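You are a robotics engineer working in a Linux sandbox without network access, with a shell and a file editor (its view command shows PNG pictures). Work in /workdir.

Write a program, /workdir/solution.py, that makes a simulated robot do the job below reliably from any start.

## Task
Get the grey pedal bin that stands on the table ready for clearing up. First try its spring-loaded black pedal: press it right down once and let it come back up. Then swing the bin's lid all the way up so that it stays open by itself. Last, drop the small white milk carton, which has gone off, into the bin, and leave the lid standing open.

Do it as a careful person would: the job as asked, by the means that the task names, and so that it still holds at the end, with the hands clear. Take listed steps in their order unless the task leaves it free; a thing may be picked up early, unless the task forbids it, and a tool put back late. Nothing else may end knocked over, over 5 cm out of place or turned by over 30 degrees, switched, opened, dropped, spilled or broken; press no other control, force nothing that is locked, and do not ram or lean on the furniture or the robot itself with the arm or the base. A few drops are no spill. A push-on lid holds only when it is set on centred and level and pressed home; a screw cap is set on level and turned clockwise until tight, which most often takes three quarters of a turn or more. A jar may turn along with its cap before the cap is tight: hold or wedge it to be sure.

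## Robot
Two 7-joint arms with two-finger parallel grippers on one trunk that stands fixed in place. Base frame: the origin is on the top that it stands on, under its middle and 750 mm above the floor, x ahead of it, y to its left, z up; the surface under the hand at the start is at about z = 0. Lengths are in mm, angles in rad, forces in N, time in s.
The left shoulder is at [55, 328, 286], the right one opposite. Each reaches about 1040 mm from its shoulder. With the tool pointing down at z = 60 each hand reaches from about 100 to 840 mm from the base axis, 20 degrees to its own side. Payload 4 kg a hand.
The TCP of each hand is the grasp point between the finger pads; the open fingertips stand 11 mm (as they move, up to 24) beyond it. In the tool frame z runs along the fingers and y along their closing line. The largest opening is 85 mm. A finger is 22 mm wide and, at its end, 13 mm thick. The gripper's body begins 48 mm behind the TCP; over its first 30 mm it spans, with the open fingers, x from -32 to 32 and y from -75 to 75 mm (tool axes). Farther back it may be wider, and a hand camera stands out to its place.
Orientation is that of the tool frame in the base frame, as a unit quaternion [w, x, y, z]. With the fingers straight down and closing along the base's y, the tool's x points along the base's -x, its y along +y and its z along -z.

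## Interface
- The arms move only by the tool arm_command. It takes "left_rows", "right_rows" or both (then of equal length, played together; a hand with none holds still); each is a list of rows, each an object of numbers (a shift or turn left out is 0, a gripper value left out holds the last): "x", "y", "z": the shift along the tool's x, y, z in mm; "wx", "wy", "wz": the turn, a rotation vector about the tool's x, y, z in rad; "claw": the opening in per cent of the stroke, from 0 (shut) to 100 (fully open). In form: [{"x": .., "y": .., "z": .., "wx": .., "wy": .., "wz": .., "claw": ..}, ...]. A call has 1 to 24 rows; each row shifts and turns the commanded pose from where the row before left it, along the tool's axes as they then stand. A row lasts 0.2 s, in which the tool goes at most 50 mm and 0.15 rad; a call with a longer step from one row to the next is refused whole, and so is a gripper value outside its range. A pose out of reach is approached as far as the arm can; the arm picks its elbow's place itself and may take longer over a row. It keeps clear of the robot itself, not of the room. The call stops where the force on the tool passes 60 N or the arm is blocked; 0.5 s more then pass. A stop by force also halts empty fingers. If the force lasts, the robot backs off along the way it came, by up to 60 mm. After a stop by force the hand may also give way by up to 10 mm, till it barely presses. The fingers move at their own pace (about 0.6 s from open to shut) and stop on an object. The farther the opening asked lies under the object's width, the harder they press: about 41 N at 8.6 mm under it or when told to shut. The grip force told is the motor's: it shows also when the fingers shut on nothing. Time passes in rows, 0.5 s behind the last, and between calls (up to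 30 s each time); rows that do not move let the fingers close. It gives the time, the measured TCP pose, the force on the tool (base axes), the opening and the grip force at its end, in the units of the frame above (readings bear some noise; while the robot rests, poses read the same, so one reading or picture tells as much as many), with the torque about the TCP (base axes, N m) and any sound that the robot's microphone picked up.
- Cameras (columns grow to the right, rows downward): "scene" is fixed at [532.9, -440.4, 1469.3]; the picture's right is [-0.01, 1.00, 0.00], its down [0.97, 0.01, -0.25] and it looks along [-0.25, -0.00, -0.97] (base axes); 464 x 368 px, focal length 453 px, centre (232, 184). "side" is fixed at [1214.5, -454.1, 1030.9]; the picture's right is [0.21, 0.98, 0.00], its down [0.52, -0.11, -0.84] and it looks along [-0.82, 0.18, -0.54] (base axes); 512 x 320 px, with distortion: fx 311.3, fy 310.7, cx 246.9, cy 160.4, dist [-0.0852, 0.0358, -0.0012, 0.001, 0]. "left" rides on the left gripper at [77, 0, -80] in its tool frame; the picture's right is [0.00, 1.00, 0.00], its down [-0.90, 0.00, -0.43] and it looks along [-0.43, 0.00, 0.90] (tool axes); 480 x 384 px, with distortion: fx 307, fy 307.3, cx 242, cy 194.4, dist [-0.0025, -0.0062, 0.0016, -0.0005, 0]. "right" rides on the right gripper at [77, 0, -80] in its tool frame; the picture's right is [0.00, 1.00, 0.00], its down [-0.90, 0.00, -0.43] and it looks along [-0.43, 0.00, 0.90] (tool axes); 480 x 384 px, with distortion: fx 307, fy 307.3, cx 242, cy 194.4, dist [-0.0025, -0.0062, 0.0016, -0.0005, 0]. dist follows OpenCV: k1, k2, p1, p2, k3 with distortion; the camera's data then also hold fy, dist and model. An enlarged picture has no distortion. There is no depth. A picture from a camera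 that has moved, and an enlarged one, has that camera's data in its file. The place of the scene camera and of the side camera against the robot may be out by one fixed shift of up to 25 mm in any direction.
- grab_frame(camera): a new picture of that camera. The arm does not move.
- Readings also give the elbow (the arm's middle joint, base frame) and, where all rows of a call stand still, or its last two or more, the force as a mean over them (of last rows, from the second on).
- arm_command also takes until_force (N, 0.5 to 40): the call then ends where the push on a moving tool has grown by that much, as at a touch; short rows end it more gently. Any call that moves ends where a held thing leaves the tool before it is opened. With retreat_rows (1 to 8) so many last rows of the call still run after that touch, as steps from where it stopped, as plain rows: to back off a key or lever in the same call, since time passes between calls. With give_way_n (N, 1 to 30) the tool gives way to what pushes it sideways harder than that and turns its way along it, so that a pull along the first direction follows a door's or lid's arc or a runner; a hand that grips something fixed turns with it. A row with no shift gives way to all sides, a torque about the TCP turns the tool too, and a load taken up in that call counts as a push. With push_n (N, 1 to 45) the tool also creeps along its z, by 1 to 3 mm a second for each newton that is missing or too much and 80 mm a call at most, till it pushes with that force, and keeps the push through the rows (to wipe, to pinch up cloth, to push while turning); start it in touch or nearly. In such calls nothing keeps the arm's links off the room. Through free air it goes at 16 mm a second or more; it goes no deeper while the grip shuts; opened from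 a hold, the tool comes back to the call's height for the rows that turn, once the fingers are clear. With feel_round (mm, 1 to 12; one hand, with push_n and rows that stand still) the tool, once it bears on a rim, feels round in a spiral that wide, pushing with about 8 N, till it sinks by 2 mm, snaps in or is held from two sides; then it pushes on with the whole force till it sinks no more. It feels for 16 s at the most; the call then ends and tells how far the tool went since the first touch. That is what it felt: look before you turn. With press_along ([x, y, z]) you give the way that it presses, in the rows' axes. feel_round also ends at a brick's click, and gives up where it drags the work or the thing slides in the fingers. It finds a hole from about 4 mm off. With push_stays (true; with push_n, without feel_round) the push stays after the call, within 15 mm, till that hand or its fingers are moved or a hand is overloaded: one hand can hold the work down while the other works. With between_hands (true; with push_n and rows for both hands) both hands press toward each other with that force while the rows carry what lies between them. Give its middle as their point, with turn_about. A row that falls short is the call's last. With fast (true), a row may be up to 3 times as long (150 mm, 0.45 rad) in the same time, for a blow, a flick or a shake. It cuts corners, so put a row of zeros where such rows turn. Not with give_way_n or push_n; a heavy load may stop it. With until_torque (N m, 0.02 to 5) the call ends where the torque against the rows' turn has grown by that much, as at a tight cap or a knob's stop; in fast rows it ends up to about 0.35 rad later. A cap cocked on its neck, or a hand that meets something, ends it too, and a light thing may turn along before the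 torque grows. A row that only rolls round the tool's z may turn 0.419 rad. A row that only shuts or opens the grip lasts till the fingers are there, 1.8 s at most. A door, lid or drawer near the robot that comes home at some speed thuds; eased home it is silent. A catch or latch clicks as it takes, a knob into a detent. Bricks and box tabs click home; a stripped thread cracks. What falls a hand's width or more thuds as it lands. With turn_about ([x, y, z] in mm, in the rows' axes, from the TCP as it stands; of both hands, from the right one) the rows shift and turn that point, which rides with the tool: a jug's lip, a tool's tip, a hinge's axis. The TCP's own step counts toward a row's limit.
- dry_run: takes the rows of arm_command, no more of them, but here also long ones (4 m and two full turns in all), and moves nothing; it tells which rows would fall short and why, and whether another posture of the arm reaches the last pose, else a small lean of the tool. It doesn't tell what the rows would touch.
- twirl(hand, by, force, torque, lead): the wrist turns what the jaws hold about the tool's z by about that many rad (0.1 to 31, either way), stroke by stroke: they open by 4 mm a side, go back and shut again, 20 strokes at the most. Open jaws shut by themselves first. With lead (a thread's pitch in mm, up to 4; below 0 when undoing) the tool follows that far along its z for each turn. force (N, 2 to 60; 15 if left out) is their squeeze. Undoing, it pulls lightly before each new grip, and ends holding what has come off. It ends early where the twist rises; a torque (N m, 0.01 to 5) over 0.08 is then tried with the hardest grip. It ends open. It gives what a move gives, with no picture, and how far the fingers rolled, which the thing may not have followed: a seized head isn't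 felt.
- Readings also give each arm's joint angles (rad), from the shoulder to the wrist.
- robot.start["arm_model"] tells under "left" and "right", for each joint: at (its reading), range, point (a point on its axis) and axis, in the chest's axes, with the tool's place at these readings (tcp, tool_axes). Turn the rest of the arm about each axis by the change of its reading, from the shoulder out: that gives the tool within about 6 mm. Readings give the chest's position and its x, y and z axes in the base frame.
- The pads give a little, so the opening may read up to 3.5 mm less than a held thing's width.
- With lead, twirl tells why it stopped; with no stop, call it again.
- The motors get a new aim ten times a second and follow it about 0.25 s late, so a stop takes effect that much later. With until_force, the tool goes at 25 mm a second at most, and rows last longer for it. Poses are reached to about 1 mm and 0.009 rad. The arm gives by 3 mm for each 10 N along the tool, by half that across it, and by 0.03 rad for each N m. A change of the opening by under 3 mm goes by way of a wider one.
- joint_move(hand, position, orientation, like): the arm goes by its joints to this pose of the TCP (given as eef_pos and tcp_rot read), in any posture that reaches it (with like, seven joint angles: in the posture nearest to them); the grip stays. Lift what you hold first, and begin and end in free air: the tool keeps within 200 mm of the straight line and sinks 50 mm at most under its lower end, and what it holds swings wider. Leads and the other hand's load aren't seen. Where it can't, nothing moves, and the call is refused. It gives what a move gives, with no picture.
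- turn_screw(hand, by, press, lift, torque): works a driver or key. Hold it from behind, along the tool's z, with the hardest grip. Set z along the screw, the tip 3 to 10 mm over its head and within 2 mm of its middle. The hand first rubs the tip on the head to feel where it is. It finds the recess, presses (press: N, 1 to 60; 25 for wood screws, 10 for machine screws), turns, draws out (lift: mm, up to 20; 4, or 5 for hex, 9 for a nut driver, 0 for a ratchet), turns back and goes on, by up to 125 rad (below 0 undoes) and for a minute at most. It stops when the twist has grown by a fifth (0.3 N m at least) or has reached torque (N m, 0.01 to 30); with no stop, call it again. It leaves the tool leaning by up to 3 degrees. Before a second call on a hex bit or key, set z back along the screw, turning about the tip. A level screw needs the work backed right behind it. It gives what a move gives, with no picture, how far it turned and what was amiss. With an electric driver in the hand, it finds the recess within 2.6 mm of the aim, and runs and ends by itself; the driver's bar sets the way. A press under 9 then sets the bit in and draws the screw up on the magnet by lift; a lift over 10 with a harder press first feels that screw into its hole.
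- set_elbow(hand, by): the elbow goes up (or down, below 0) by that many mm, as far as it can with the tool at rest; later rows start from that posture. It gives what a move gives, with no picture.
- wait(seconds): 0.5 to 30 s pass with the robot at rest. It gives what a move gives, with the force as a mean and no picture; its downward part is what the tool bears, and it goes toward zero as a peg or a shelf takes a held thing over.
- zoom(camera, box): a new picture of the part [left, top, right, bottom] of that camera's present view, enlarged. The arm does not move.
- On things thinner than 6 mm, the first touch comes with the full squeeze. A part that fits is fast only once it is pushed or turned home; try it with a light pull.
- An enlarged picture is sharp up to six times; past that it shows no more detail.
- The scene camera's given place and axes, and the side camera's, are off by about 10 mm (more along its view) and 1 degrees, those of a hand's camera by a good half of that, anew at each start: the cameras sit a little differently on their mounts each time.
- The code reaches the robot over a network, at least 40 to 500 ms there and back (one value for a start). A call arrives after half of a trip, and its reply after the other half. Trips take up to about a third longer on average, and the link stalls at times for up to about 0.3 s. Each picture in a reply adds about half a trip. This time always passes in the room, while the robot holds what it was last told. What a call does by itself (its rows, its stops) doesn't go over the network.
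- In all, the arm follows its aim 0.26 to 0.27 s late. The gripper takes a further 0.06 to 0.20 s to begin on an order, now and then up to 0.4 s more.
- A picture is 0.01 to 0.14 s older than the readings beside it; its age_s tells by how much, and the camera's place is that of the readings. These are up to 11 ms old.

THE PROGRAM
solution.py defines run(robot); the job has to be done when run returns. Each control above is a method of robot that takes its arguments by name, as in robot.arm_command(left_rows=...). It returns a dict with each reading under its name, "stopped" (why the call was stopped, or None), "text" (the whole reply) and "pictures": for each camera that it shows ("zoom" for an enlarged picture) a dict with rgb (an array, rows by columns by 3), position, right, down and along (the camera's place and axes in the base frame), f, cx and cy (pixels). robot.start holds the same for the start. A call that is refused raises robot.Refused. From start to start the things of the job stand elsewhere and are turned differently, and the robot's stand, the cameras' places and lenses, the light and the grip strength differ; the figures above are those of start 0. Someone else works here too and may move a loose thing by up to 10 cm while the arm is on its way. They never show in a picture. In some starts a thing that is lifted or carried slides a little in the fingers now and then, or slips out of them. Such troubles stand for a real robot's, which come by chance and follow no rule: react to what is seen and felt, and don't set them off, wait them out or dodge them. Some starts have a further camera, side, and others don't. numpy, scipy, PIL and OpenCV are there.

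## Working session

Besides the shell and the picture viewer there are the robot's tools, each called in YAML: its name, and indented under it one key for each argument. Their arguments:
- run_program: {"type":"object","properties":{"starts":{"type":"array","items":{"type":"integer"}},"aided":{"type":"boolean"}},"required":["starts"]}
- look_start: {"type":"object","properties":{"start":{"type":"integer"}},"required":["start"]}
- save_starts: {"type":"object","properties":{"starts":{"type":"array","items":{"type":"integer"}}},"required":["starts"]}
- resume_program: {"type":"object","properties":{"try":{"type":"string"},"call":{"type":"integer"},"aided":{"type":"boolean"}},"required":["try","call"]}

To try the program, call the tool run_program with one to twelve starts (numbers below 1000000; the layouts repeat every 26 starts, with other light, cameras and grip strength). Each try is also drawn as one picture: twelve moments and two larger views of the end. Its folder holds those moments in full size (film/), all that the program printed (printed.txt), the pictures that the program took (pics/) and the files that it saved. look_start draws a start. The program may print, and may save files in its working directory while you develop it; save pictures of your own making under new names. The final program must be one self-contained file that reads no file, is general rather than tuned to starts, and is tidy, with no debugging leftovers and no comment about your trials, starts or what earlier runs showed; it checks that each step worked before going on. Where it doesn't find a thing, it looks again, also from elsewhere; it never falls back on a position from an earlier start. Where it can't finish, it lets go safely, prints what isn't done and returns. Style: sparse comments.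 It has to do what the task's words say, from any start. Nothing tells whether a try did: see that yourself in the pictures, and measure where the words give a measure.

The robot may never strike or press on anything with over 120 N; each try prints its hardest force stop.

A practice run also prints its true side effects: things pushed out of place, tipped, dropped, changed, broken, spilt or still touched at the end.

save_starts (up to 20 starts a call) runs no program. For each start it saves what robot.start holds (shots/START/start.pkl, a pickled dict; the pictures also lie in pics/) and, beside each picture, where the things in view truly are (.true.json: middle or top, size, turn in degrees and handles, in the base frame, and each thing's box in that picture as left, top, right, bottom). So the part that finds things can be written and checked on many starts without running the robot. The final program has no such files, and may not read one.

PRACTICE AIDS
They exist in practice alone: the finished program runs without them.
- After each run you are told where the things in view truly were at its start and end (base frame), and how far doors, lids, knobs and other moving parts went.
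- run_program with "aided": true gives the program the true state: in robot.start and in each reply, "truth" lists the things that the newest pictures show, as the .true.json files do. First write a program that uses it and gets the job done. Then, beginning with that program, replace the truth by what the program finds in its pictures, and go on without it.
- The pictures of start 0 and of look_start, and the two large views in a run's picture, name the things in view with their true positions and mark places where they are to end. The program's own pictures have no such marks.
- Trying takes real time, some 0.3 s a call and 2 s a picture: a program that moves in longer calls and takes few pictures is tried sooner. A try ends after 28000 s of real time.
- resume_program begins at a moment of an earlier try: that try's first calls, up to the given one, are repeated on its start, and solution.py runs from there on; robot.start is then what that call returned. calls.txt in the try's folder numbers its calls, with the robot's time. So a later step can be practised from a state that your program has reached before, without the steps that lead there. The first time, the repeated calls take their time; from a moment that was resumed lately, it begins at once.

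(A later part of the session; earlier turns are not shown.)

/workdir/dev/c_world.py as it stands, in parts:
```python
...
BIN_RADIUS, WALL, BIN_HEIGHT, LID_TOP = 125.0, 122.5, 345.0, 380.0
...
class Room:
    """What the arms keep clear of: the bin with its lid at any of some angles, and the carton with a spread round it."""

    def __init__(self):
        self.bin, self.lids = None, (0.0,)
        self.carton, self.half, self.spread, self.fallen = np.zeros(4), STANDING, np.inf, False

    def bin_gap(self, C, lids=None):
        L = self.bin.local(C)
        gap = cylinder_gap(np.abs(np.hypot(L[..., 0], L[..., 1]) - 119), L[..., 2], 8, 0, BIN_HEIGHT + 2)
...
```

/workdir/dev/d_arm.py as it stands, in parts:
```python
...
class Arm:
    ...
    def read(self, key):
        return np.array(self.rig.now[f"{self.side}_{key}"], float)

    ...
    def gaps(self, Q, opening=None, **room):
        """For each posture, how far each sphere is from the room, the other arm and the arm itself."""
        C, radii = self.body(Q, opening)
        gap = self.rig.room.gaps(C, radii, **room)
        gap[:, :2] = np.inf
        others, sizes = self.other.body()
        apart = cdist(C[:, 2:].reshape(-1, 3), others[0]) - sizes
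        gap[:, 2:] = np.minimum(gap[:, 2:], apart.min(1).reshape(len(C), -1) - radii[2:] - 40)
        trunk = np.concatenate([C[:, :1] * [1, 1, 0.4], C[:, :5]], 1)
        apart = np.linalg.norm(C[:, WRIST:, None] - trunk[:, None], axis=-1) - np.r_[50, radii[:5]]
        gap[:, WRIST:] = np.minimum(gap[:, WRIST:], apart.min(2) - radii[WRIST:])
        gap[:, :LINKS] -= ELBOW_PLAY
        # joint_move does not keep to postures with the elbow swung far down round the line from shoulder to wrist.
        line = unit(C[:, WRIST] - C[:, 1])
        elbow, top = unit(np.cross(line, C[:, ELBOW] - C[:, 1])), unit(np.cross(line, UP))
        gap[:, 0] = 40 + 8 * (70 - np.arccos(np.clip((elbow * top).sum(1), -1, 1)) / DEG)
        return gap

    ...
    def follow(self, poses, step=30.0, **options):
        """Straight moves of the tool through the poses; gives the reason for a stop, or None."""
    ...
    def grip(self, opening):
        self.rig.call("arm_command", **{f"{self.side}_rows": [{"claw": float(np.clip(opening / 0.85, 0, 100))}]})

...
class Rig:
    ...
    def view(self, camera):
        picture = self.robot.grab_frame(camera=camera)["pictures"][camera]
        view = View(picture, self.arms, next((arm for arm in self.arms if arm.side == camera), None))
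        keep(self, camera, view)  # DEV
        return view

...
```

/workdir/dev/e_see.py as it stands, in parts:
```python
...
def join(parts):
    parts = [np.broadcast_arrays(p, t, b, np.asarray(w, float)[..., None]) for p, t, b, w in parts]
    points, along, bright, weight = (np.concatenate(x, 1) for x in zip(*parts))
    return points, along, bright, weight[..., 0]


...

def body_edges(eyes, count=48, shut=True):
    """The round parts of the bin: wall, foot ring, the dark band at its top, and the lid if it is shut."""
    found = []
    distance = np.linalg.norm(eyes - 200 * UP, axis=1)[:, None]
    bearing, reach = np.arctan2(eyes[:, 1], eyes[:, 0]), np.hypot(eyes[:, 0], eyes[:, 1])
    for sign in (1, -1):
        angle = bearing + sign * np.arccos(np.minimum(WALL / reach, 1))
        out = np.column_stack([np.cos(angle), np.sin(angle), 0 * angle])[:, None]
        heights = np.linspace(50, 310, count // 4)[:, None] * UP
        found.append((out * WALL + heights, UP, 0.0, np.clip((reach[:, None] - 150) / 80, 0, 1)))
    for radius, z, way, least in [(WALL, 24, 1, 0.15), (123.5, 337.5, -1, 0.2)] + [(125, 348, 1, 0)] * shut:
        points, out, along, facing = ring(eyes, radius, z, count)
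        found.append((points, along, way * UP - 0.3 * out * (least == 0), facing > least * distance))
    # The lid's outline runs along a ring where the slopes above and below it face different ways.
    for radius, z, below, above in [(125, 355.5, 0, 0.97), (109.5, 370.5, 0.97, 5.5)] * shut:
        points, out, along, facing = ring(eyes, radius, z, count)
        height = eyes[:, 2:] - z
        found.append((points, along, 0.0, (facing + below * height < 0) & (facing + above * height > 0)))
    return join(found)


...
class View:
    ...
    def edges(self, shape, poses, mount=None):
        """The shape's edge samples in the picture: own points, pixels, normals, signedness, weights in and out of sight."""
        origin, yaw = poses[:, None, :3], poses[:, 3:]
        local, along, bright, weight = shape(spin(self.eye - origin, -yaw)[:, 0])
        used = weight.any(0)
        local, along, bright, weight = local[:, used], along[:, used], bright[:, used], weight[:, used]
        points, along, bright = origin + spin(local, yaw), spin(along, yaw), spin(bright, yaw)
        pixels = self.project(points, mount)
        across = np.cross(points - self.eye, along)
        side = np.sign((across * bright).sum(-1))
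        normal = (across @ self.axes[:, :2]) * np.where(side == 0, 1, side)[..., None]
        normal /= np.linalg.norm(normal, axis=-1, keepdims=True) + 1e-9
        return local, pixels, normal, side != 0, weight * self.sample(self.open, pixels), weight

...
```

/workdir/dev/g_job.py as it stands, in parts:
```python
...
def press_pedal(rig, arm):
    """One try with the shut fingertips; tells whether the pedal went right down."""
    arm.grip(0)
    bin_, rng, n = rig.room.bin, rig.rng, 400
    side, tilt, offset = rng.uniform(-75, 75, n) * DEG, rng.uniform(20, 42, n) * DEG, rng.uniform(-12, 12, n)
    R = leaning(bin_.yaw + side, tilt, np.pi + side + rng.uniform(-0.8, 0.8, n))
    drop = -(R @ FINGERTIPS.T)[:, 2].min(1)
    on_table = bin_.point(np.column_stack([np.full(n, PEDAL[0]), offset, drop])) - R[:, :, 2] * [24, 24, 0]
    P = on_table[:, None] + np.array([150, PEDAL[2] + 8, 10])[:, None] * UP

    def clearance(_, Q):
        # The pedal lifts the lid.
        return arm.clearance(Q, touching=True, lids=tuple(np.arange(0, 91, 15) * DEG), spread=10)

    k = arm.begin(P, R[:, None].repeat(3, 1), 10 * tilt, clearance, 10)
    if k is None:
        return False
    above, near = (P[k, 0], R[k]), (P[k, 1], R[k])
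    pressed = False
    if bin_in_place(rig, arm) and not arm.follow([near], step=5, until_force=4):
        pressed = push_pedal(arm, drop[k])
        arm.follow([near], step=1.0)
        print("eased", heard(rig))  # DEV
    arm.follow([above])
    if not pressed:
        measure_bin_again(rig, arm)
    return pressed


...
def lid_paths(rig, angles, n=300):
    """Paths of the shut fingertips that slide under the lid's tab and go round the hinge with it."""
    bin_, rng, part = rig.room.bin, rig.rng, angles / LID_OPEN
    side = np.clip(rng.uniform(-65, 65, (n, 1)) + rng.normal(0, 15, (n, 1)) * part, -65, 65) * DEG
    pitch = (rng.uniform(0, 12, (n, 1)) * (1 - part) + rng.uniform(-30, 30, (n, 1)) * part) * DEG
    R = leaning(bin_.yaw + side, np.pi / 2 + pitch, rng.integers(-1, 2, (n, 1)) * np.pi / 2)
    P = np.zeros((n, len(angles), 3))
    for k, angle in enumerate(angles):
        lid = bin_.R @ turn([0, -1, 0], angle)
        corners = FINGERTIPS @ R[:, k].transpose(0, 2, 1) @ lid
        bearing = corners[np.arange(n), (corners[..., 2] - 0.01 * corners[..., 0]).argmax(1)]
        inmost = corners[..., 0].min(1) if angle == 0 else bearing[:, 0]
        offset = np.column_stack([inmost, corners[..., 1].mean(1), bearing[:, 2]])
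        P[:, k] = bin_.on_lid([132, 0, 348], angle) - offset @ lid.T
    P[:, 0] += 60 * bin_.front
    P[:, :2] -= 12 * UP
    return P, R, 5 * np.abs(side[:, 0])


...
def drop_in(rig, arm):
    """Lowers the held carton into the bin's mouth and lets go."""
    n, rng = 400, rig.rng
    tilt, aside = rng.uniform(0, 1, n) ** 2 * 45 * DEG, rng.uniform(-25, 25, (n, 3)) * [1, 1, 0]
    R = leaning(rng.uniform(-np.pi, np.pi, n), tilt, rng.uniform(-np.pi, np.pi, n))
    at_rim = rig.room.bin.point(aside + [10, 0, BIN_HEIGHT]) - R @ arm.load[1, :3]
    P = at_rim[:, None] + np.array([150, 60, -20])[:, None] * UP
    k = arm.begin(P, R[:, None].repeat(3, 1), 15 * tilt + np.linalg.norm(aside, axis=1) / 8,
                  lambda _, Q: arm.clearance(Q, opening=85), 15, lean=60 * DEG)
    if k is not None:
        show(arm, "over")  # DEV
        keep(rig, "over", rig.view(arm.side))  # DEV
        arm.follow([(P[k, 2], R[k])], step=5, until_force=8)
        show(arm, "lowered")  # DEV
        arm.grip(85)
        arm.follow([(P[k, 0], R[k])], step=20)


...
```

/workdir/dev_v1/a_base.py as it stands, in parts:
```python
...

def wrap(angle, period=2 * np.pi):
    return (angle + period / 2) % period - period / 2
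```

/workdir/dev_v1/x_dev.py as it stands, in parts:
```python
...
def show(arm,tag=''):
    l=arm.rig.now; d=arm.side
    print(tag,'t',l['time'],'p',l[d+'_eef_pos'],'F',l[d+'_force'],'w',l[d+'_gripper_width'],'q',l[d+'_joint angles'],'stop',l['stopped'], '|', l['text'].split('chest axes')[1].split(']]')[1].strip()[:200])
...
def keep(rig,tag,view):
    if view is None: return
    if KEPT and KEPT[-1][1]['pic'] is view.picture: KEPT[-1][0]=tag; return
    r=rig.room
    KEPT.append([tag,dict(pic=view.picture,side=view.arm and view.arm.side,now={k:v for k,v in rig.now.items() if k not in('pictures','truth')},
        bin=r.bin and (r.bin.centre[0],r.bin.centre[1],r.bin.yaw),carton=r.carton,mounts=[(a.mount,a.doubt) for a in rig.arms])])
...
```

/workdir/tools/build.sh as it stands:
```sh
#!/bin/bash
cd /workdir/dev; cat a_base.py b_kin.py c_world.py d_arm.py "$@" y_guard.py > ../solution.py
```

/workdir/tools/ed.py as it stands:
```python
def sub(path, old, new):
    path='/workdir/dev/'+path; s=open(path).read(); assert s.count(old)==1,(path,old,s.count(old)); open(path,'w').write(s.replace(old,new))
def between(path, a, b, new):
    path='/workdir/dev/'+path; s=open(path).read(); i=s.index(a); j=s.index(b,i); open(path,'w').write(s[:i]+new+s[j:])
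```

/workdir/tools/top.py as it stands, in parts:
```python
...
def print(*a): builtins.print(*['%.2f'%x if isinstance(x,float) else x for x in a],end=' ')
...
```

```bash
cd /workdir && python3 - <<'E'
import numpy as np
np.set_printoptions(precision=1,suppress=True,linewidth=220)
r=np.load('view/ref.npy')
m=(r[:,0]==0)&(r[:,19]>0)&(np.linalg.norm(r[:,12:15]-[258,-351,320],axis=1)<45)
R=r[m]; R=R[np.argsort(R[:,7])]
for x in R: print(' '.join('%5d'%v for v in x[1:15]),x[15:])
for name,m in (('q4<0.75',r[:,16]<0.75),('wrist>790',r[:,11]>790),('flip',r[:,17]*r[:,18]<0),('elbow y>-10',r[:,7]>-10),('bin<50',r[:,1]<50),('bin<50 & y<-10',(r[:,1]<50)&(r[:,7]<-10))):
    print(name,m.sum(),r[m,0].sum())
E
```

```text
   46    49    42    21    20   233   -59   558   367   -84   274   243  -368   281 [0.5 2.1 1.7 1.6 1. ]
   72    72    72    26    37   194   -30   549   430   -82   349   276  -342   284 [0.3 1.8 1.7 1.9 1. ]
   40    40    40    26    32   185   -24   547   384   -69   307   260  -352   321 [0.5 1.9 1.7 1.4 1. ]
   39    40    39    26    47   240    -9   490   473  -123   311   267  -354   322 [0.5 1.8 1.8 1.4 1. ]
   39    51    39    26    34   216     6   484   369   -85   225   236  -354   298 [0.6 2.  1.7 1.9 1. ]
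   40    42    40    26    43   133     7   526   364   -59   323   258  -349   321 [0.5 2.  1.6 1.4 1. ]
   39    42    35    19    37   148    11   516   341   -55   276   256  -350   319 [0.1 2.  1.6 1.6 1. ]
   42    43    40    19    37   167    12   505   353   -60   263   257  -350   317 [0.1 2.  1.7 1.6 1. ]
   38    38    38    27    48   164    13   504   403   -79   322   260  -354   322 [ 0.1  2.  -1.6 -1.6  1. ]
   34    38    34    27    48   172    15   497   412   -77   317   278  -356   323 [ 0.5  1.9 -1.6 -1.2  1. ]
   39    39    39    27    45   111    21   512   338   -55   308   254  -353   321 [0.8 2.  1.6 1.9 1. ]
   38    38    38    26    51   109    26   504   353   -70   332   267  -367   307 [0.2 2.1 1.4 1.5 1. ]
   48    48    48    27    69   197    27   459   460  -134   399   262  -355   310 [0.7 1.8 1.7 1.6 1. ]
   42    42    34    19    49   191    27   464   412   -85   270   261  -351   319 [0.2 1.9 1.7 1.5 1. ]
   41    41    41    26    53   175    30   471   418   -83   307   264  -351   322 [0.7 1.9 1.7 1.6 1. ]
   35    42    35    27    52   184    30   464   419   -85   290   263  -351   321 [0.7 1.9 1.7 1.  1. ]
   35    46    35    27    50   121    30   493   367   -52   316   286  -351   322 [0.3 1.9 1.5 1.6 1. ]
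   40    41    40    26    52   146    31   482   391   -72   314   258  -351   321 [0.7 2.  1.6 1.7 1. ]
   38    42    38    26    55   190    32   456   431   -93   299   262  -351   323 [0.8 1.9 1.7 1.5 1. ]
   39    39    39    26    52    80    33   497   327   -51   322   256  -352   321 [0.5 2.1 1.5 1.  1. ]
   39    39    35    19    53    88    39   486   335   -53   315   256  -352   321 [ 0.5  2.1 -1.5 -1.4  1. ]
   40    40    33    19    45   115    39   479   321   -55   262   253  -352   318 [0.1 2.1 1.5 1.5 1. ]
   41    41    41    27    49   116    43   471   339   -56   274   263  -353   318 [0.1 2.  1.5 1.5 1. ]
   42    42    42    26    64   202    43   416   452  -106   298   266  -352   321 [0.6 1.8 1.7 1.3 1. ]
   39    42    39    27    48   104    45   471   323   -53   268   255  -350   319 [0.1 2.1 1.5 1.5 1. ]
   38    40    38    26    57    70    46   474   327   -51   323   254  -351   324 [0.1 2.1 1.5 1.4 1. ]
   41    41    41    26    56   123    49   456   370   -63   297   257  -351   320 [0.3 2.  1.6 1.6 1. ]
   40    40    40    26    58   123    53   448   372   -62   296   285  -358   318 [0.9 2.  1.5 1.  1. ]
   41    41    41    26    56   115    54   448   355   -60   280   257  -351   320 [0.3 2.  1.5 1.2 1. ]
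   38    38    38    27    60   116    55   444   364   -70   298   255  -359   313 [0.7 2.  1.5 1.3 1. ]
   41    41    41    26    60   124    56   440   379   -65   303   260  -351   321 [0.4 1.9 1.5 1.3 1. ]
   36    41    36    27    60   120    58   436   371   -64   292   271  -357   311 [0.3 2.  1.5 1.4 1. ]
   39    39    39    26    59    97    58   444   346   -58   292   254  -353   322 [0.6 2.1 1.5 1.3 1. ]
   40    40    40    26    61   109    59   436   364   -61   299   259  -351   321 [0.1 2.  1.5 1.5 1. ]
   43    43    43    26    60   157    60   409   395   -77   257   263  -351   317 [0.9 2.  1.6 1.9 1. ]
   34    43    34    26    60   157    60   409   395   -77   257   263  -351   317 [0.8 2.  1.6 1.5 1. ]
   62    62    57     7    58   105    61   432   354   -46   274   280  -346   292 [0.4 2.  1.4 1.4 1. ]
   39    43    39    27    61   101    62   432   356   -56   292   260  -349   321 [0.  2.  1.5 1.5 1. ]
   42    43    42    26    61    97    67   420   348   -57   278   257  -350   317 [0.1 2.  1.5 1.4 1. ]
   41    41    34    19    61    85    67   420   334   -55   274   255  -351   320 [0.1 2.1 1.5 1.4 1. ]
   41    41    41    27    70   123    72   392   386   -71   297   256  -350   321 [0.2 1.9 1.5 1.7 1. ]
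   40    40    40    26    67    78    72   408   342   -56   296   254  -352   320 [0.4 2.  1.4 1.7 1. ]
   39    42    39    27    70   124    75   380   385   -69   282   261  -350   321 [0.5 1.9 1.5 1.1 1. ]
   39    39    39    26    74   100    76   388   372   -64   317   258  -352   322 [0.5 2.  1.5 1.3 1. ]
   36    43    36    26    67   103    76   384   359   -62   267   259  -350   319 [0.2 2.  1.5 1.4 1. ]
   41    41    41    27    71   112    79   367   372   -68   271   258  -351   319 [0.1 2.  1.5 1.5 1. ]
   37    63    37    26    75    83    82   367   352   -64   296   227  -348   290 [0.8 2.1 1.5 1.3 1. ]
   39    39    31     6    78    67    83   363   344   -56   310   257  -353   320 [0.6 2.1 1.4 1.2 1. ]
   41    41    39     6    78    83    86   338   353   -61   275   253  -351   319 [0.1 2.1 1.4 1.5 1. ]
   40    40    26     6    86    73    89   321   350   -57   308   254  -351   321 [0.5 2.  1.4 1.3 1. ]
q4<0.75 74 8.0
wrist>790 185 9.0
flip 16 3.0
elbow y>-10 88 24.0
bin<50 165 27.0
bin<50 & y<-10 93 3.0
```

```bash
cd /workdir && cat tools/t10.py tools/mock.py
```

```text
exec(open('tools/common.py').read()); exec(open('dev/g_job.py').read())
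sys.path.insert(0,'tools'); from mock import Mock, load_truth
print=lambda *a,**k: _b.print(*a) if str(a[0]).startswith('  begin') else None
bin_in_place=lambda *a: True
push_pedal=lambda *a: True
show=lambda *a: None
heard=lambda *a: ''
def lid_stands(rig,arm): rig.room.lids=(LID_OPEN,); return True
for i in map(int,sys.argv[1:]):
    m=Mock(globals(),i); rig=Rig(m); B=i%26 in (3,7,12); rig.room.bin=BB if B else BA; arm=rig.arms[0 if B else 1]
    c=[t for t in load_truth(i) if t['name']=='milk carton'][0]
    rig.rng=np.random.default_rng(i)
    rig.room.carton=np.r_[c['centre'][:2],0,(c['yaw']+90)*DEG]; rig.room.spread=120
    _b.print('==',i,rig.room.carton); t=time.time()
    arm.shift(200*UP)
    _b.print('pedal',press_pedal(rig,arm),time.time()-t)
    open_lid(rig,arm); _b.print('lid',time.time()-t)
    R=leaning(0,0,0); arm.load=np.array([[0,0,z,42.] for z in (-3,37,77,102)]); rig.room.spread=0; m.now['%s_gripper_width'%arm.side]=57; rig.now=m.now
    rig.view=lambda *a:None
    drop_in(rig,arm); _b.print('drop',arm.holding,time.time()-t)
# kinematic stand-in for the robot: catches crashes and planning failures offline
import pickle, json, glob, sys, copy, numpy as np, time
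from scipy.spatial.transform import Rotation
def load_truth(i):
    T={}
    for f in glob.glob(f'/workdir/shots/{i}/pics/*.true.json'):
        for t in json.load(open(f))['things']: T.setdefault(t['name'],t)
    return list(T.values())
class Mock:
    class Refused(Exception): pass
    def __init__(s,ns,i):
        s.start=pickle.load(open(f'/workdir/shots/{i}/start.pkl','rb')); s.start['truth']=load_truth(i)
        s.now={k:v for k,v in s.start.items() if k!='pictures'}; s.kin={d:ns['Kinematics'](s.start,d) for d in('left','right')}; s.calls=0; s.trace=[]
    def put(s,d,q):
        p,R,_,_=s.kin[d].forward(np.array(q)); s.now=dict(s.now); s.now[d+'_joint angles']=[round(float(a),3) for a in q]
        s.now[d+'_eef_pos']=p[0].round(1).tolist(); s.now[d+'_tcp_rot']=np.roll(Rotation.from_matrix(R[0]).as_quat(),1).tolist(); s.now['stopped']=None; s.trace.append((d,np.array(q)))
    def joint_move(s,hand,position,orientation,like):
        s.calls+=1; s.put(hand,like); return s.now
    def arm_command(s,left_rows=None,right_rows=None,**kw):
        s.calls+=1
        for d,rows in(('left',left_rows),('right',right_rows)):
            if not rows: continue
            q=np.array(s.now[d+'_joint angles']); p,R,_,_=s.kin[d].forward(q); p,R=p[0],R[0]
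            for r in rows:
                p=p+R@[r.get(k,0) for k in'xyz']; R=R@Rotation.from_rotvec([r.get('w'+k,0) for k in'xyz']).as_matrix()
                Q,ok=s.kin[d].inverse(p,R,q,0.0); q=Q[0]
                if not ok[0]: print('MOCK short')
                s.put(d,q)
                if 'claw' in r: s.now[d+'_gripper_width']=r['claw']*0.85
        return s.now
    def wait(s,seconds): return s.now
    def zoom(s,camera,box): return {'pictures':{'zoom':s.start['pictures'][camera]},'text':'','truth':s.start['truth']}
    def grab_frame(s,camera): return {'pictures':{camera:s.start['pictures'][camera]},'text':'','truth':s.start['truth']}
if __name__=='__main__':
    for i in sys.argv[1:]:
        ns={}; exec(compile(open('/workdir/solution.py').read(),'solution.py','exec'),ns)
        m=Mock(ns,int(i)); t=time.time(); ns['run'](m); print('calls',m.calls,'cpu',time.time()-t)
```

```bash
cd /workdir && python3 tools/t10.py 0 1 3 7 2>&1 | cut -c1-100; sed -i 's/pitch = (rng.uniform(0, 12, (n, 1))/pitch = (rng.uniform(-3, 4, (n, 1))/' dev/g_job.py; echo ---; python3 tools/t10.py 0 1 3 7 2>&1 | cut -c1-100
```

```text
== 0 [586.   -48.     0.    -1.13]
MOCK short
MOCK short
  begin 715 125 free 19 cost 5.7 [ 0.8   0.76  1.37  2.05 -0.28  1.3   2.17]
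pedal True 0.5582091808319092
  begin 683 114 free 18 cost 1.7 [ 1.45  1.14  1.2   2.03  0.36  1.54 -0.5 ]
lid 1.5114328861236572
  begin 362 189 free 32 cost 8.7 [ 1.47  0.31  2.59  1.4  -0.04  1.62 -0.87]
  begin 362 186 free 32 cost 5.4 [ 1.71  0.26  2.77  1.37 -0.02  1.72  2.52]
  begin 362 181 free 28 cost 8.9 [ 1.41  0.44  2.65  1.49 -0.18  1.57 -0.07]
  begin 362 175 free 35 cost 8.7 [ 1.05  0.45  2.41  1.37 -0.25  1.72 -0.89]
  begin 362 173 free 32 cost 8.7 [ 0.91  0.49  2.49  1.41 -0.36  1.72 -0.51]
  begin 362 168 free 37 cost 7.0 [ 1.44  0.17  2.49  1.27  0.03  1.79 -0.55]
drop True 12.709811210632324
== 1 [567.    8.    0.   -1.4]
MOCK short
MOCK short
  begin 884 188 free 21 cost 6.6 [0.29 0.42 0.25 2.07 0.28 1.23 1.74]
pedal True 0.5859320163726807
  begin 663 208 free 17 cost 2.3 [1.26 1.04 0.97 1.97 0.42 1.69 2.45]
lid 1.6434919834136963
  begin 237 135 free 33 cost 8.6 [ 1.41  0.32  2.52  1.39 -0.03  1.64  2.67]
  begin 237 132 free 42 cost 5.8 [ 0.12 -0.25  0.84  1.29  0.05  1.77  0.96]
  begin 237 131 free 34 cost 3.8 [ 1.76  0.15  2.82  1.27 -0.03  1.84 -0.65]
  begin 237 130 free 43 cost 6.5 [1.98 0.12 2.82 1.28 0.14 1.76 2.3 ]
  begin 237 127 free 28 cost 7.7 [1.61 0.19 2.39 1.3  0.17 1.79 2.19]
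  begin 237 125 free 41 cost 5.8 [ 1.49  0.14  2.8   1.29 -0.3   1.84  1.42]
drop True 14.101097106933594
== 3 [663.   118.     0.     2.78]
MOCK short
MOCK short
  begin 777 324 free 20 cost 3.9 [ 2.67 -1.03  2.54  0.79  0.89  1.55  1.07]
pedal True 0.8217222690582275
  begin 129 14 free 15 cost 2.8 [ 0.33  1.43  1.11  0.57  0.56  1.62 -1.69]
lid 2.5635945796966553
  begin 125 37 free 27 cost 10.4 [-0.59  0.5   0.31  0.59 -0.22  1.59  0.49]
  begin 125 36 free 27 cost 10.4 [-0.46  0.52  0.69  0.6  -0.48  1.62  0.58]
  begin 125 33 free 27 cost 10.4 [-0.36  0.56  1.02  0.61 -0.71  1.67  0.65]
  begin 125 31 free 21 cost 9.8 [-0.31  0.46  0.7   0.76 -0.35  1.46  0.05]
  begin 125 27 free 20 cost 13.1 [-0.01  0.32  1.03  1.1  -0.53  1.26  0.12]
  begin 125 26 free 16 cost 9.8 [-0.19  0.44  0.71  0.79 -0.19  1.43  2.06]
drop True 21.611236810684204
== 7 [718.   211.     0.     0.21]
MOCK short
MOCK short
  begin 801 313 free 23 cost 5.2 [ 0.24  1.01  1.04  1.13 -0.38  1.12  1.13]
pedal True 0.852731466293335
  begin 338 46 free 19 cost 4.1 [ 0.14  1.13  0.02  1.1   1.63  1.73 -0.65]
lid 2.0210208892822266
  begin 125 46 free 26 cost 6.9 [-0.74  0.6  -0.33  0.39  0.26  1.75  0.74]
  begin 125 44 free 24 cost 8.7 [ 1.99 -0.63  1.96  0.61  0.61  1.64  2.37]
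  begin 125 42 free 26 cost 6.9 [-0.8   0.64 -0.69  0.37  0.56  1.78  0.68]
  begin 125 40 free 20 cost 9.9 [-0.57  0.47  0.02  0.6   0.17  1.66  2.48]
  begin 125 39 free 22 cost 10.4 [-1.11  0.68 -1.56  0.77  1.1   1.69  2.51]
  begin 125 38 free 22 cost 10.4 [-0.96  0.46 -0.74  0.78  0.44  1.48  2.73]
drop True 23.712172985076904
---
== 0 [586.   -48.     0.    -1.13]
MOCK short
MOCK short
  begin 715 125 free 19 cost 5.7 [ 0.8   0.76  1.37  2.05 -0.28  1.3   2.17]
pedal True 0.7697255611419678
  begin 706 125 free 18 cost 2.3 [ 1.39  1.16  1.26  1.97  0.32  1.58 -0.42]
lid 2.195939302444458
  begin 382 184 free 32 cost 9.3 [ 1.5   0.38  2.46  1.46  0.14  1.62 -0.48]
  begin 382 181 free 31 cost 7.9 [ 0.98  0.55  2.61  1.47 -0.37  1.69 -2.56]
  begin 382 180 free 29 cost 9.3 [ 1.56  0.24  2.52  1.36  0.05  1.65 -1.21]
  begin 382 179 free 29 cost 9.3 [ 1.25  0.33  2.41  1.36 -0.1   1.67 -1.05]
  begin 382 175 free 34 cost 7.5 [ 1.16  0.31  2.4   1.32 -0.19  1.75 -1.39]
  begin 382 173 free 31 cost 7.7 [1.84 0.2  2.73 1.33 0.04 1.72 2.36]
drop True 16.35985279083252
== 1 [567.    8.    0.   -1.4]
MOCK short
MOCK short
  begin 884 188 free 21 cost 6.6 [0.29 0.42 0.25 2.07 0.28 1.23 1.74]
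pedal True 0.7019407749176025
  begin 655 191 free 19 cost 1.2 [-1.64 -1.18 -1.87  2.03  0.37  1.44 -0.44]
lid 3.507761240005493
  begin 405 187 free 38 cost 7.3 [-1.47 -0.25 -0.43  1.37 -0.1   1.64 -0.31]
  begin 405 180 free 38 cost 7.3 [-1.85 -0.3  -0.61  1.37 -0.24  1.67 -0.15]
  begin 405 178 free 32 cost 9.3 [-0.98 -0.4  -0.14  1.57  0.09  1.47 -0.29]
  begin 405 174 free 34 cost 7.2 [-1.04 -0.19 -0.02  1.36 -0.14  1.67  1.3 ]
  begin 405 172 free 34 cost 7.2 [-0.56 -0.21  0.3   1.37 -0.02  1.66  1.17]
  begin 405 171 free 35 cost 6.4 [-1.02 -0.23 -0.01  1.37 -0.09  1.73  0.25]
drop True 18.451939344406128
== 3 [663.   118.     0.     2.78]
MOCK short
MOCK short
  begin 777 324 free 20 cost 3.9 [ 2.67 -1.03  2.54  0.79  0.89  1.55  1.07]
pedal True 0.8428006172180176
  begin 157 15 free 15 cost 2.8 [ 0.31  1.37  0.99  0.56  0.6   1.64 -1.69]
lid 2.2407846450805664
  begin 126 39 free 26 cost 9.5 [-0.27  0.49  0.98  0.74 -0.59  1.61  0.65]
  begin 126 33 free 28 cost 8.1 [-0.54  0.57  0.6   0.45 -0.47  1.77  0.87]
  begin 126 30 free 25 cost 8.9 [-0.51  0.6   0.57  0.41 -0.39  1.73  1.67]
  begin 126 29 free 28 cost 8.1 [ 2.16 -0.64  2.12  0.46  0.72  1.79  0.59]
  begin 126 28 free 25 cost 8.9 [-0.44  0.62  0.9   0.42 -0.65  1.77  1.73]
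  begin 126 27 free 18 cost 8.3 [-0.65  0.53  0.44  0.55 -0.52  1.7  -0.39]
drop True 19.681638479232788
== 7 [718.   211.     0.     0.21]
MOCK short
MOCK short
  begin 801 313 free 23 cost 5.2 [ 0.24  1.01  1.04  1.13 -0.38  1.12  1.13]
pedal True 0.8975830078125
  begin 334 48 free 18 cost 3.1 [ 0.29  1.27  0.61  0.73  0.99  1.62 -1.87]
lid 2.0517735481262207
  begin 142 34 free 25 cost 7.8 [-0.58  0.49  0.35  0.61 -0.31  1.6  -2.62]
  begin 142 33 free 25 cost 7.8 [-0.43  0.52  0.79  0.63 -0.6   1.65 -2.52]
  begin 142 31 free 26 cost 9.6 [-0.47  0.51  0.82  0.69 -0.73  1.61  0.26]
  begin 142 29 free 25 cost 7.8 [-0.72  0.49 -0.02  0.6  -0.08  1.58 -2.7 ]
  begin 142 28 free 26 cost 9.6 [ 1.9  -0.63  1.87  0.7   0.67  1.58 -0.24]
  begin 142 27 free 24 cost 9.2 [-0.32  0.54  0.51  0.55 -0.08  1.65 -1.07]
drop True 16.87851881980896
```

```bash
cd /workdir && cat > tools/ped.py <<'E'
import sys,glob,re
import numpy as np
for d in sys.argv[1:]:
  for run in sorted(glob.glob('runs/'+d)):
    try: L=[l for l in open(run+'/log.txt') if l.startswith('  pedal')]
    except OSError: continue
    if not L: continue
    h=np.array([float(l.split()[1]) for l in L]); F=np.array([[float(x) for x in re.search(r'\[(.*?)\]',l)[1].split()] for l in L])
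    t=np.argmax(F[:,2]>4)
    print(run[5:],len(L),'touch %.1f end %.1f travel %.1f'%(h[t],h[-1],h[t]-h[-1]),'F mid max %.1f end %.1f side %.1f'%(F[t:-4,2].max(),F[-1,2],np.hypot(*F[-1,:2])), '|',' '.join(l.split('None')[-1].strip() for l in L).strip()[:40])
E
python3 tools/ped.py '02[2-5]*'; grep -e '  pedal' -e eased runs/025_start175/log.txt; grep -h eased runs/02*/log.txt | sort | uniq -c
```

```text
022_start150 26 touch 39.7 end 8.2 travel 31.5 F mid max 14.0 end 25.9 side 0.5 | heard: click
022_start151 26 touch 40.3 end 8.9 travel 31.4 F mid max 14.2 end 29.2 side 1.2 | heard: click
022_start153 26 touch 39.4 end 8.0 travel 31.4 F mid max 13.6 end 27.4 side 1.7 | heard: click
022_start159 29 touch 41.6 end 11.7 travel 29.9 F mid max 13.6 end 24.8 side 11.4 | heard: click
022_start164 27 touch 39.9 end 7.9 travel 32.0 F mid max 13.4 end 27.2 side 2.0 | heard: click
022_start165 25 touch 40.6 end 9.1 travel 31.5 F mid max 14.2 end 24.2 side 0.2 | heard: click
023_start166 25 touch 40.3 end 8.9 travel 31.4 F mid max 14.1 end 25.7 side 3.0 | heard: click
023_start167 26 touch 40.1 end 8.8 travel 31.3 F mid max 13.7 end 29.7 side 2.6 | heard: click
023_start168 30 touch 40.5 end 9.8 travel 30.7 F mid max 16.1 end 26.7 side 11.4 | heard: click
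023_start169 25 touch 40.8 end 10.5 travel 30.3 F mid max 13.6 end 26.0 side 1.2 | heard: click
023_start170 26 touch 39.8 end 9.2 travel 30.6 F mid max 14.2 end 28.3 side 2.1 | heard: click
023_start171 25 touch 39.6 end 8.5 travel 31.1 F mid max 14.3 end 26.0 side 1.6 | heard: click
024_start172 24 touch 39.8 end 9.1 travel 30.7 F mid max 13.9 end 24.2 side 2.2 | heard: click
024_start174 25 touch 39.8 end 8.8 travel 31.0 F mid max 13.8 end 28.7 side 1.1 | heard: click
024_start189 28 touch 42.1 end 12.7 travel 29.4 F mid max 16.0 end 27.0 side 11.3 | heard: click
025_start173 27 touch 40.4 end 8.6 travel 31.8 F mid max 13.9 end 28.0 side 2.5 | heard: click
025_start175 26 touch 39.8 end 8.6 travel 31.2 F mid max 13.3 end 27.3 side 2.7 | heard: click
025_start176 27 touch 39.7 end 8.6 travel 31.1 F mid max 13.5 end 30.6 side 1.1 | heard: click
025_start177 25 touch 40.1 end 8.7 travel 31.4 F mid max 14.3 end 27.6 side 1.1 | heard: click
025_start178 25 touch 40.1 end 9.1 travel 31.0 F mid max 13.7 end 26.8 side 0.6 | heard: click
025_start179 25 touch 39.7 end 8.9 travel 30.8 F mid max 13.7 end 25.2 side 2.5 | heard: click
025_start180 25 touch 39.8 end 9.7 travel 30.1 F mid max 13.8 end 25.5 side 3.9 | heard: click
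025_start185 30 touch 41.2 end 10.5 travel 30.7 F mid max 16.2 end 27.6 side 10.1 | heard: click
025_start189 28 touch 42.2 end 12.3 travel 29.9 F mid max 14.8 end 25.1 side 10.6 | heard: click
025_start194 29 touch 41.4 end 11.0 travel 30.4 F mid max 15.5 end 26.8 side 8.7 | heard: click
  pedal 49.3 [ 0.1  0.8 -0.3] None 
  pedal 47.0 [-0.3 -1.   0. ] None 
  pedal 44.9 [-0.3 -0.1  0.1] None 
  pedal 42.8 [ 0.5  0.1 -0.3] None 
  pedal 40.9 [ 0.4 -0.2  1.6] None 
  pedal 40.3 [-0.8 -1.1  3. ] None 
  pedal 39.8 [-0.2 -2.7  6.9] None 
  pedal 39.3 [ 0.3 -2.5 10.3] None 
  pedal 37.9 [ 0.1 -0.8 12.7] None 
  pedal 36.8 [ 0.4 -0.2 13. ] None 
  pedal 34.3 [ 1.1 -0.4 13. ] None 
  pedal 32.2 [ 0.1  0.2 13.3] None 
  pedal 29.4 [ 0.8 -0.3 11.9] None 
  pedal 27.5 [ 1.8 -1.2 12.5] None 
  pedal 25.7 [ 2.4 -0.8 11.3] None 
  pedal 23.3 [ 1.1  0.1 11.1] None 
  pedal 20.5 [ 2.1 -0.8 10. ] None heard: click
  pedal 18.3 [ 0.4 -3.2  8.1] None 
  pedal 15.9 [ 0.9 -0.9  8.6] None 
  pedal 13.4 [ 1.6 -2.5  7. ] None 
  pedal 12.0 [ 0.8 -3.   5.8] None 
  pedal 10.6 [ 1.6 -2.5 11.3] None 
  pedal 10.3 [ 1.   0.1 13.5] None 
  pedal 9.5 [ 2.4 -0.4 20. ] None 
  pedal 9.2 [ 2.7 -0.7 21.8] None 
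  pedal 8.6 [ 2.5 -1.  27.3] None 
eased 
     24 eased 
      7 eased heard: thud
```

```bash
cd /workdir && python3 - <<'E'
exec(open('tools/ed.py').read())
sub('a_base.py','''

def wrap(angle, period=2 * np.pi):
    return (angle + period / 2) % period - period / 2
''','')
sub('e_see.py','def body_edges(eyes, count=48, shut=True):','def body_edges(eyes, count=48):')
sub('e_see.py','"""The round parts of the bin: wall, foot ring, the dark band at its top, and the lid if it is shut."""','"""The round parts of the bin: wall, foot ring, the dark band at its top and the shut lid."""')
sub('e_see.py','[(WALL, 24, 1, 0.15), (123.5, 337.5, -1, 0.2)] + [(125, 348, 1, 0)] * shut:','(WALL, 24, 1, 0.15), (123.5, 337.5, -1, 0.2), (125, 348, 1, 0):')
sub('e_see.py','[(125, 355.5, 0, 0.97), (109.5, 370.5, 0.97, 5.5)] * shut:','(125, 355.5, 0, 0.97), (109.5, 370.5, 0.97, 5.5):')
sub('e_see.py','''"""The shape's edge samples in the picture: own points, pixels, normals, signedness, weights in and out of sight."""''','''"""The shape's edge samples: own points, pixels, normals, signedness, weights in sight and in all."""''')
sub('c_world.py','"""What the arms keep clear of: the bin with its lid at any of some angles, and the carton with a spread round it."""','"""What the arms keep clear of: the bin with its lid at any of some angles, and a spread round the carton."""')
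sub('d_arm.py','# joint_move does not keep to postures with the elbow swung far down round the line from shoulder to wrist.','# An elbow swung far down round the line from shoulder to wrist counts as blocked.')
sub('g_job.py','arm.follow([near], step=1.0)','arm.follow([near], step=0.5)')
E
cat > tools/final.sh <<'E'
#!/bin/bash
cd /workdir/dev; cat a_base.py b_kin.py c_world.py d_arm.py e_see.py f_find.py g_job.py | grep -v '# DEV$' > ../solution.py
E
chmod +x tools/final.sh; tools/final.sh; wc solution.py; grep -n -i -e 'DEV' -e 'print(' -e 'keep(' -e 'show(' -e heard solution.py; awk 'length>120' solution.py
python3 - <<'E'
import ast,re,builtins
s=open('/workdir/solution.py').read(); t=ast.parse(s)
names=set()
for n in ast.walk(t):
    if isinstance(n,(ast.FunctionDef,ast.ClassDef)): names.add(n.name)
    if isinstance(n,ast.Name) and isinstance(n.ctx,ast.Store): names.add(n.id)
    if isinstance(n,ast.alias): names.add(n.asname or n.name)
    if isinstance(n,ast.arg): names.add(n.arg)
    if isinstance(n,ast.Attribute) and isinstance(n.ctx,ast.Store): names.add(n.attr)
    if isinstance(n,ast.ExceptHandler) and n.name: names.add(n.name)
print('once:',[n for n in names if len(re.findall(r'\b'+n+r'\b',s))==1])
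print('undefined:',{n.id for n in ast.walk(t) if isinstance(n,ast.Name)}-names-set(dir(builtins)))
for f in ast.walk(t):
    if isinstance(f,ast.FunctionDef):
        st={n.id for n in ast.walk(f) if isinstance(n,ast.Name) and isinstance(n.ctx,ast.Store)}|{a.arg for a in f.args.args}
        ld={n.id for n in ast.walk(f) if isinstance(n,ast.Name) and isinstance(n.ctx,ast.Load)}
        if st-ld-{'_','self'}: print(f.name,st-ld)
E
```

```text
 1247  7576 59418 solution.py
1242:        print("Done: the pedal was tried, the carton is in the bin and the lid stands open.")
1244:        print(f"Not done: {', '.join(left)} ({trouble}).")
once: []
undefined: set()
```

```bash
cd /workdir && python3 - <<'E'
exec(open('tools/ed.py').read())
sub('g_job.py','''        keep(rig, "over", rig.view(arm.side))  # DEV
        arm.follow([(P[k, 2], R[k])], step=5, until_force=8)
        show(arm, "lowered")  # DEV
        arm.grip(85)
''','''        if not arm.follow([(P[k, 2], R[k])], step=5, until_force=8):
            show(arm, "lowered")  # DEV
            arm.grip(85)
''')
sub('g_job.py','"""Lowers the held carton into the bin\'s mouth and lets go."""','"""Lowers the held carton into the bin\'s mouth and lets go, unless it meets something on the way."""')
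E
grep -h '^lowered' runs/0*/log.txt | grep -vc 'stop None'; grep -h '^lowered' runs/0*/log.txt | grep -c 'stop None'
tools/build.sh e_see.py f_find.py x_dev.py g_job.py
```

```text
0
48
```

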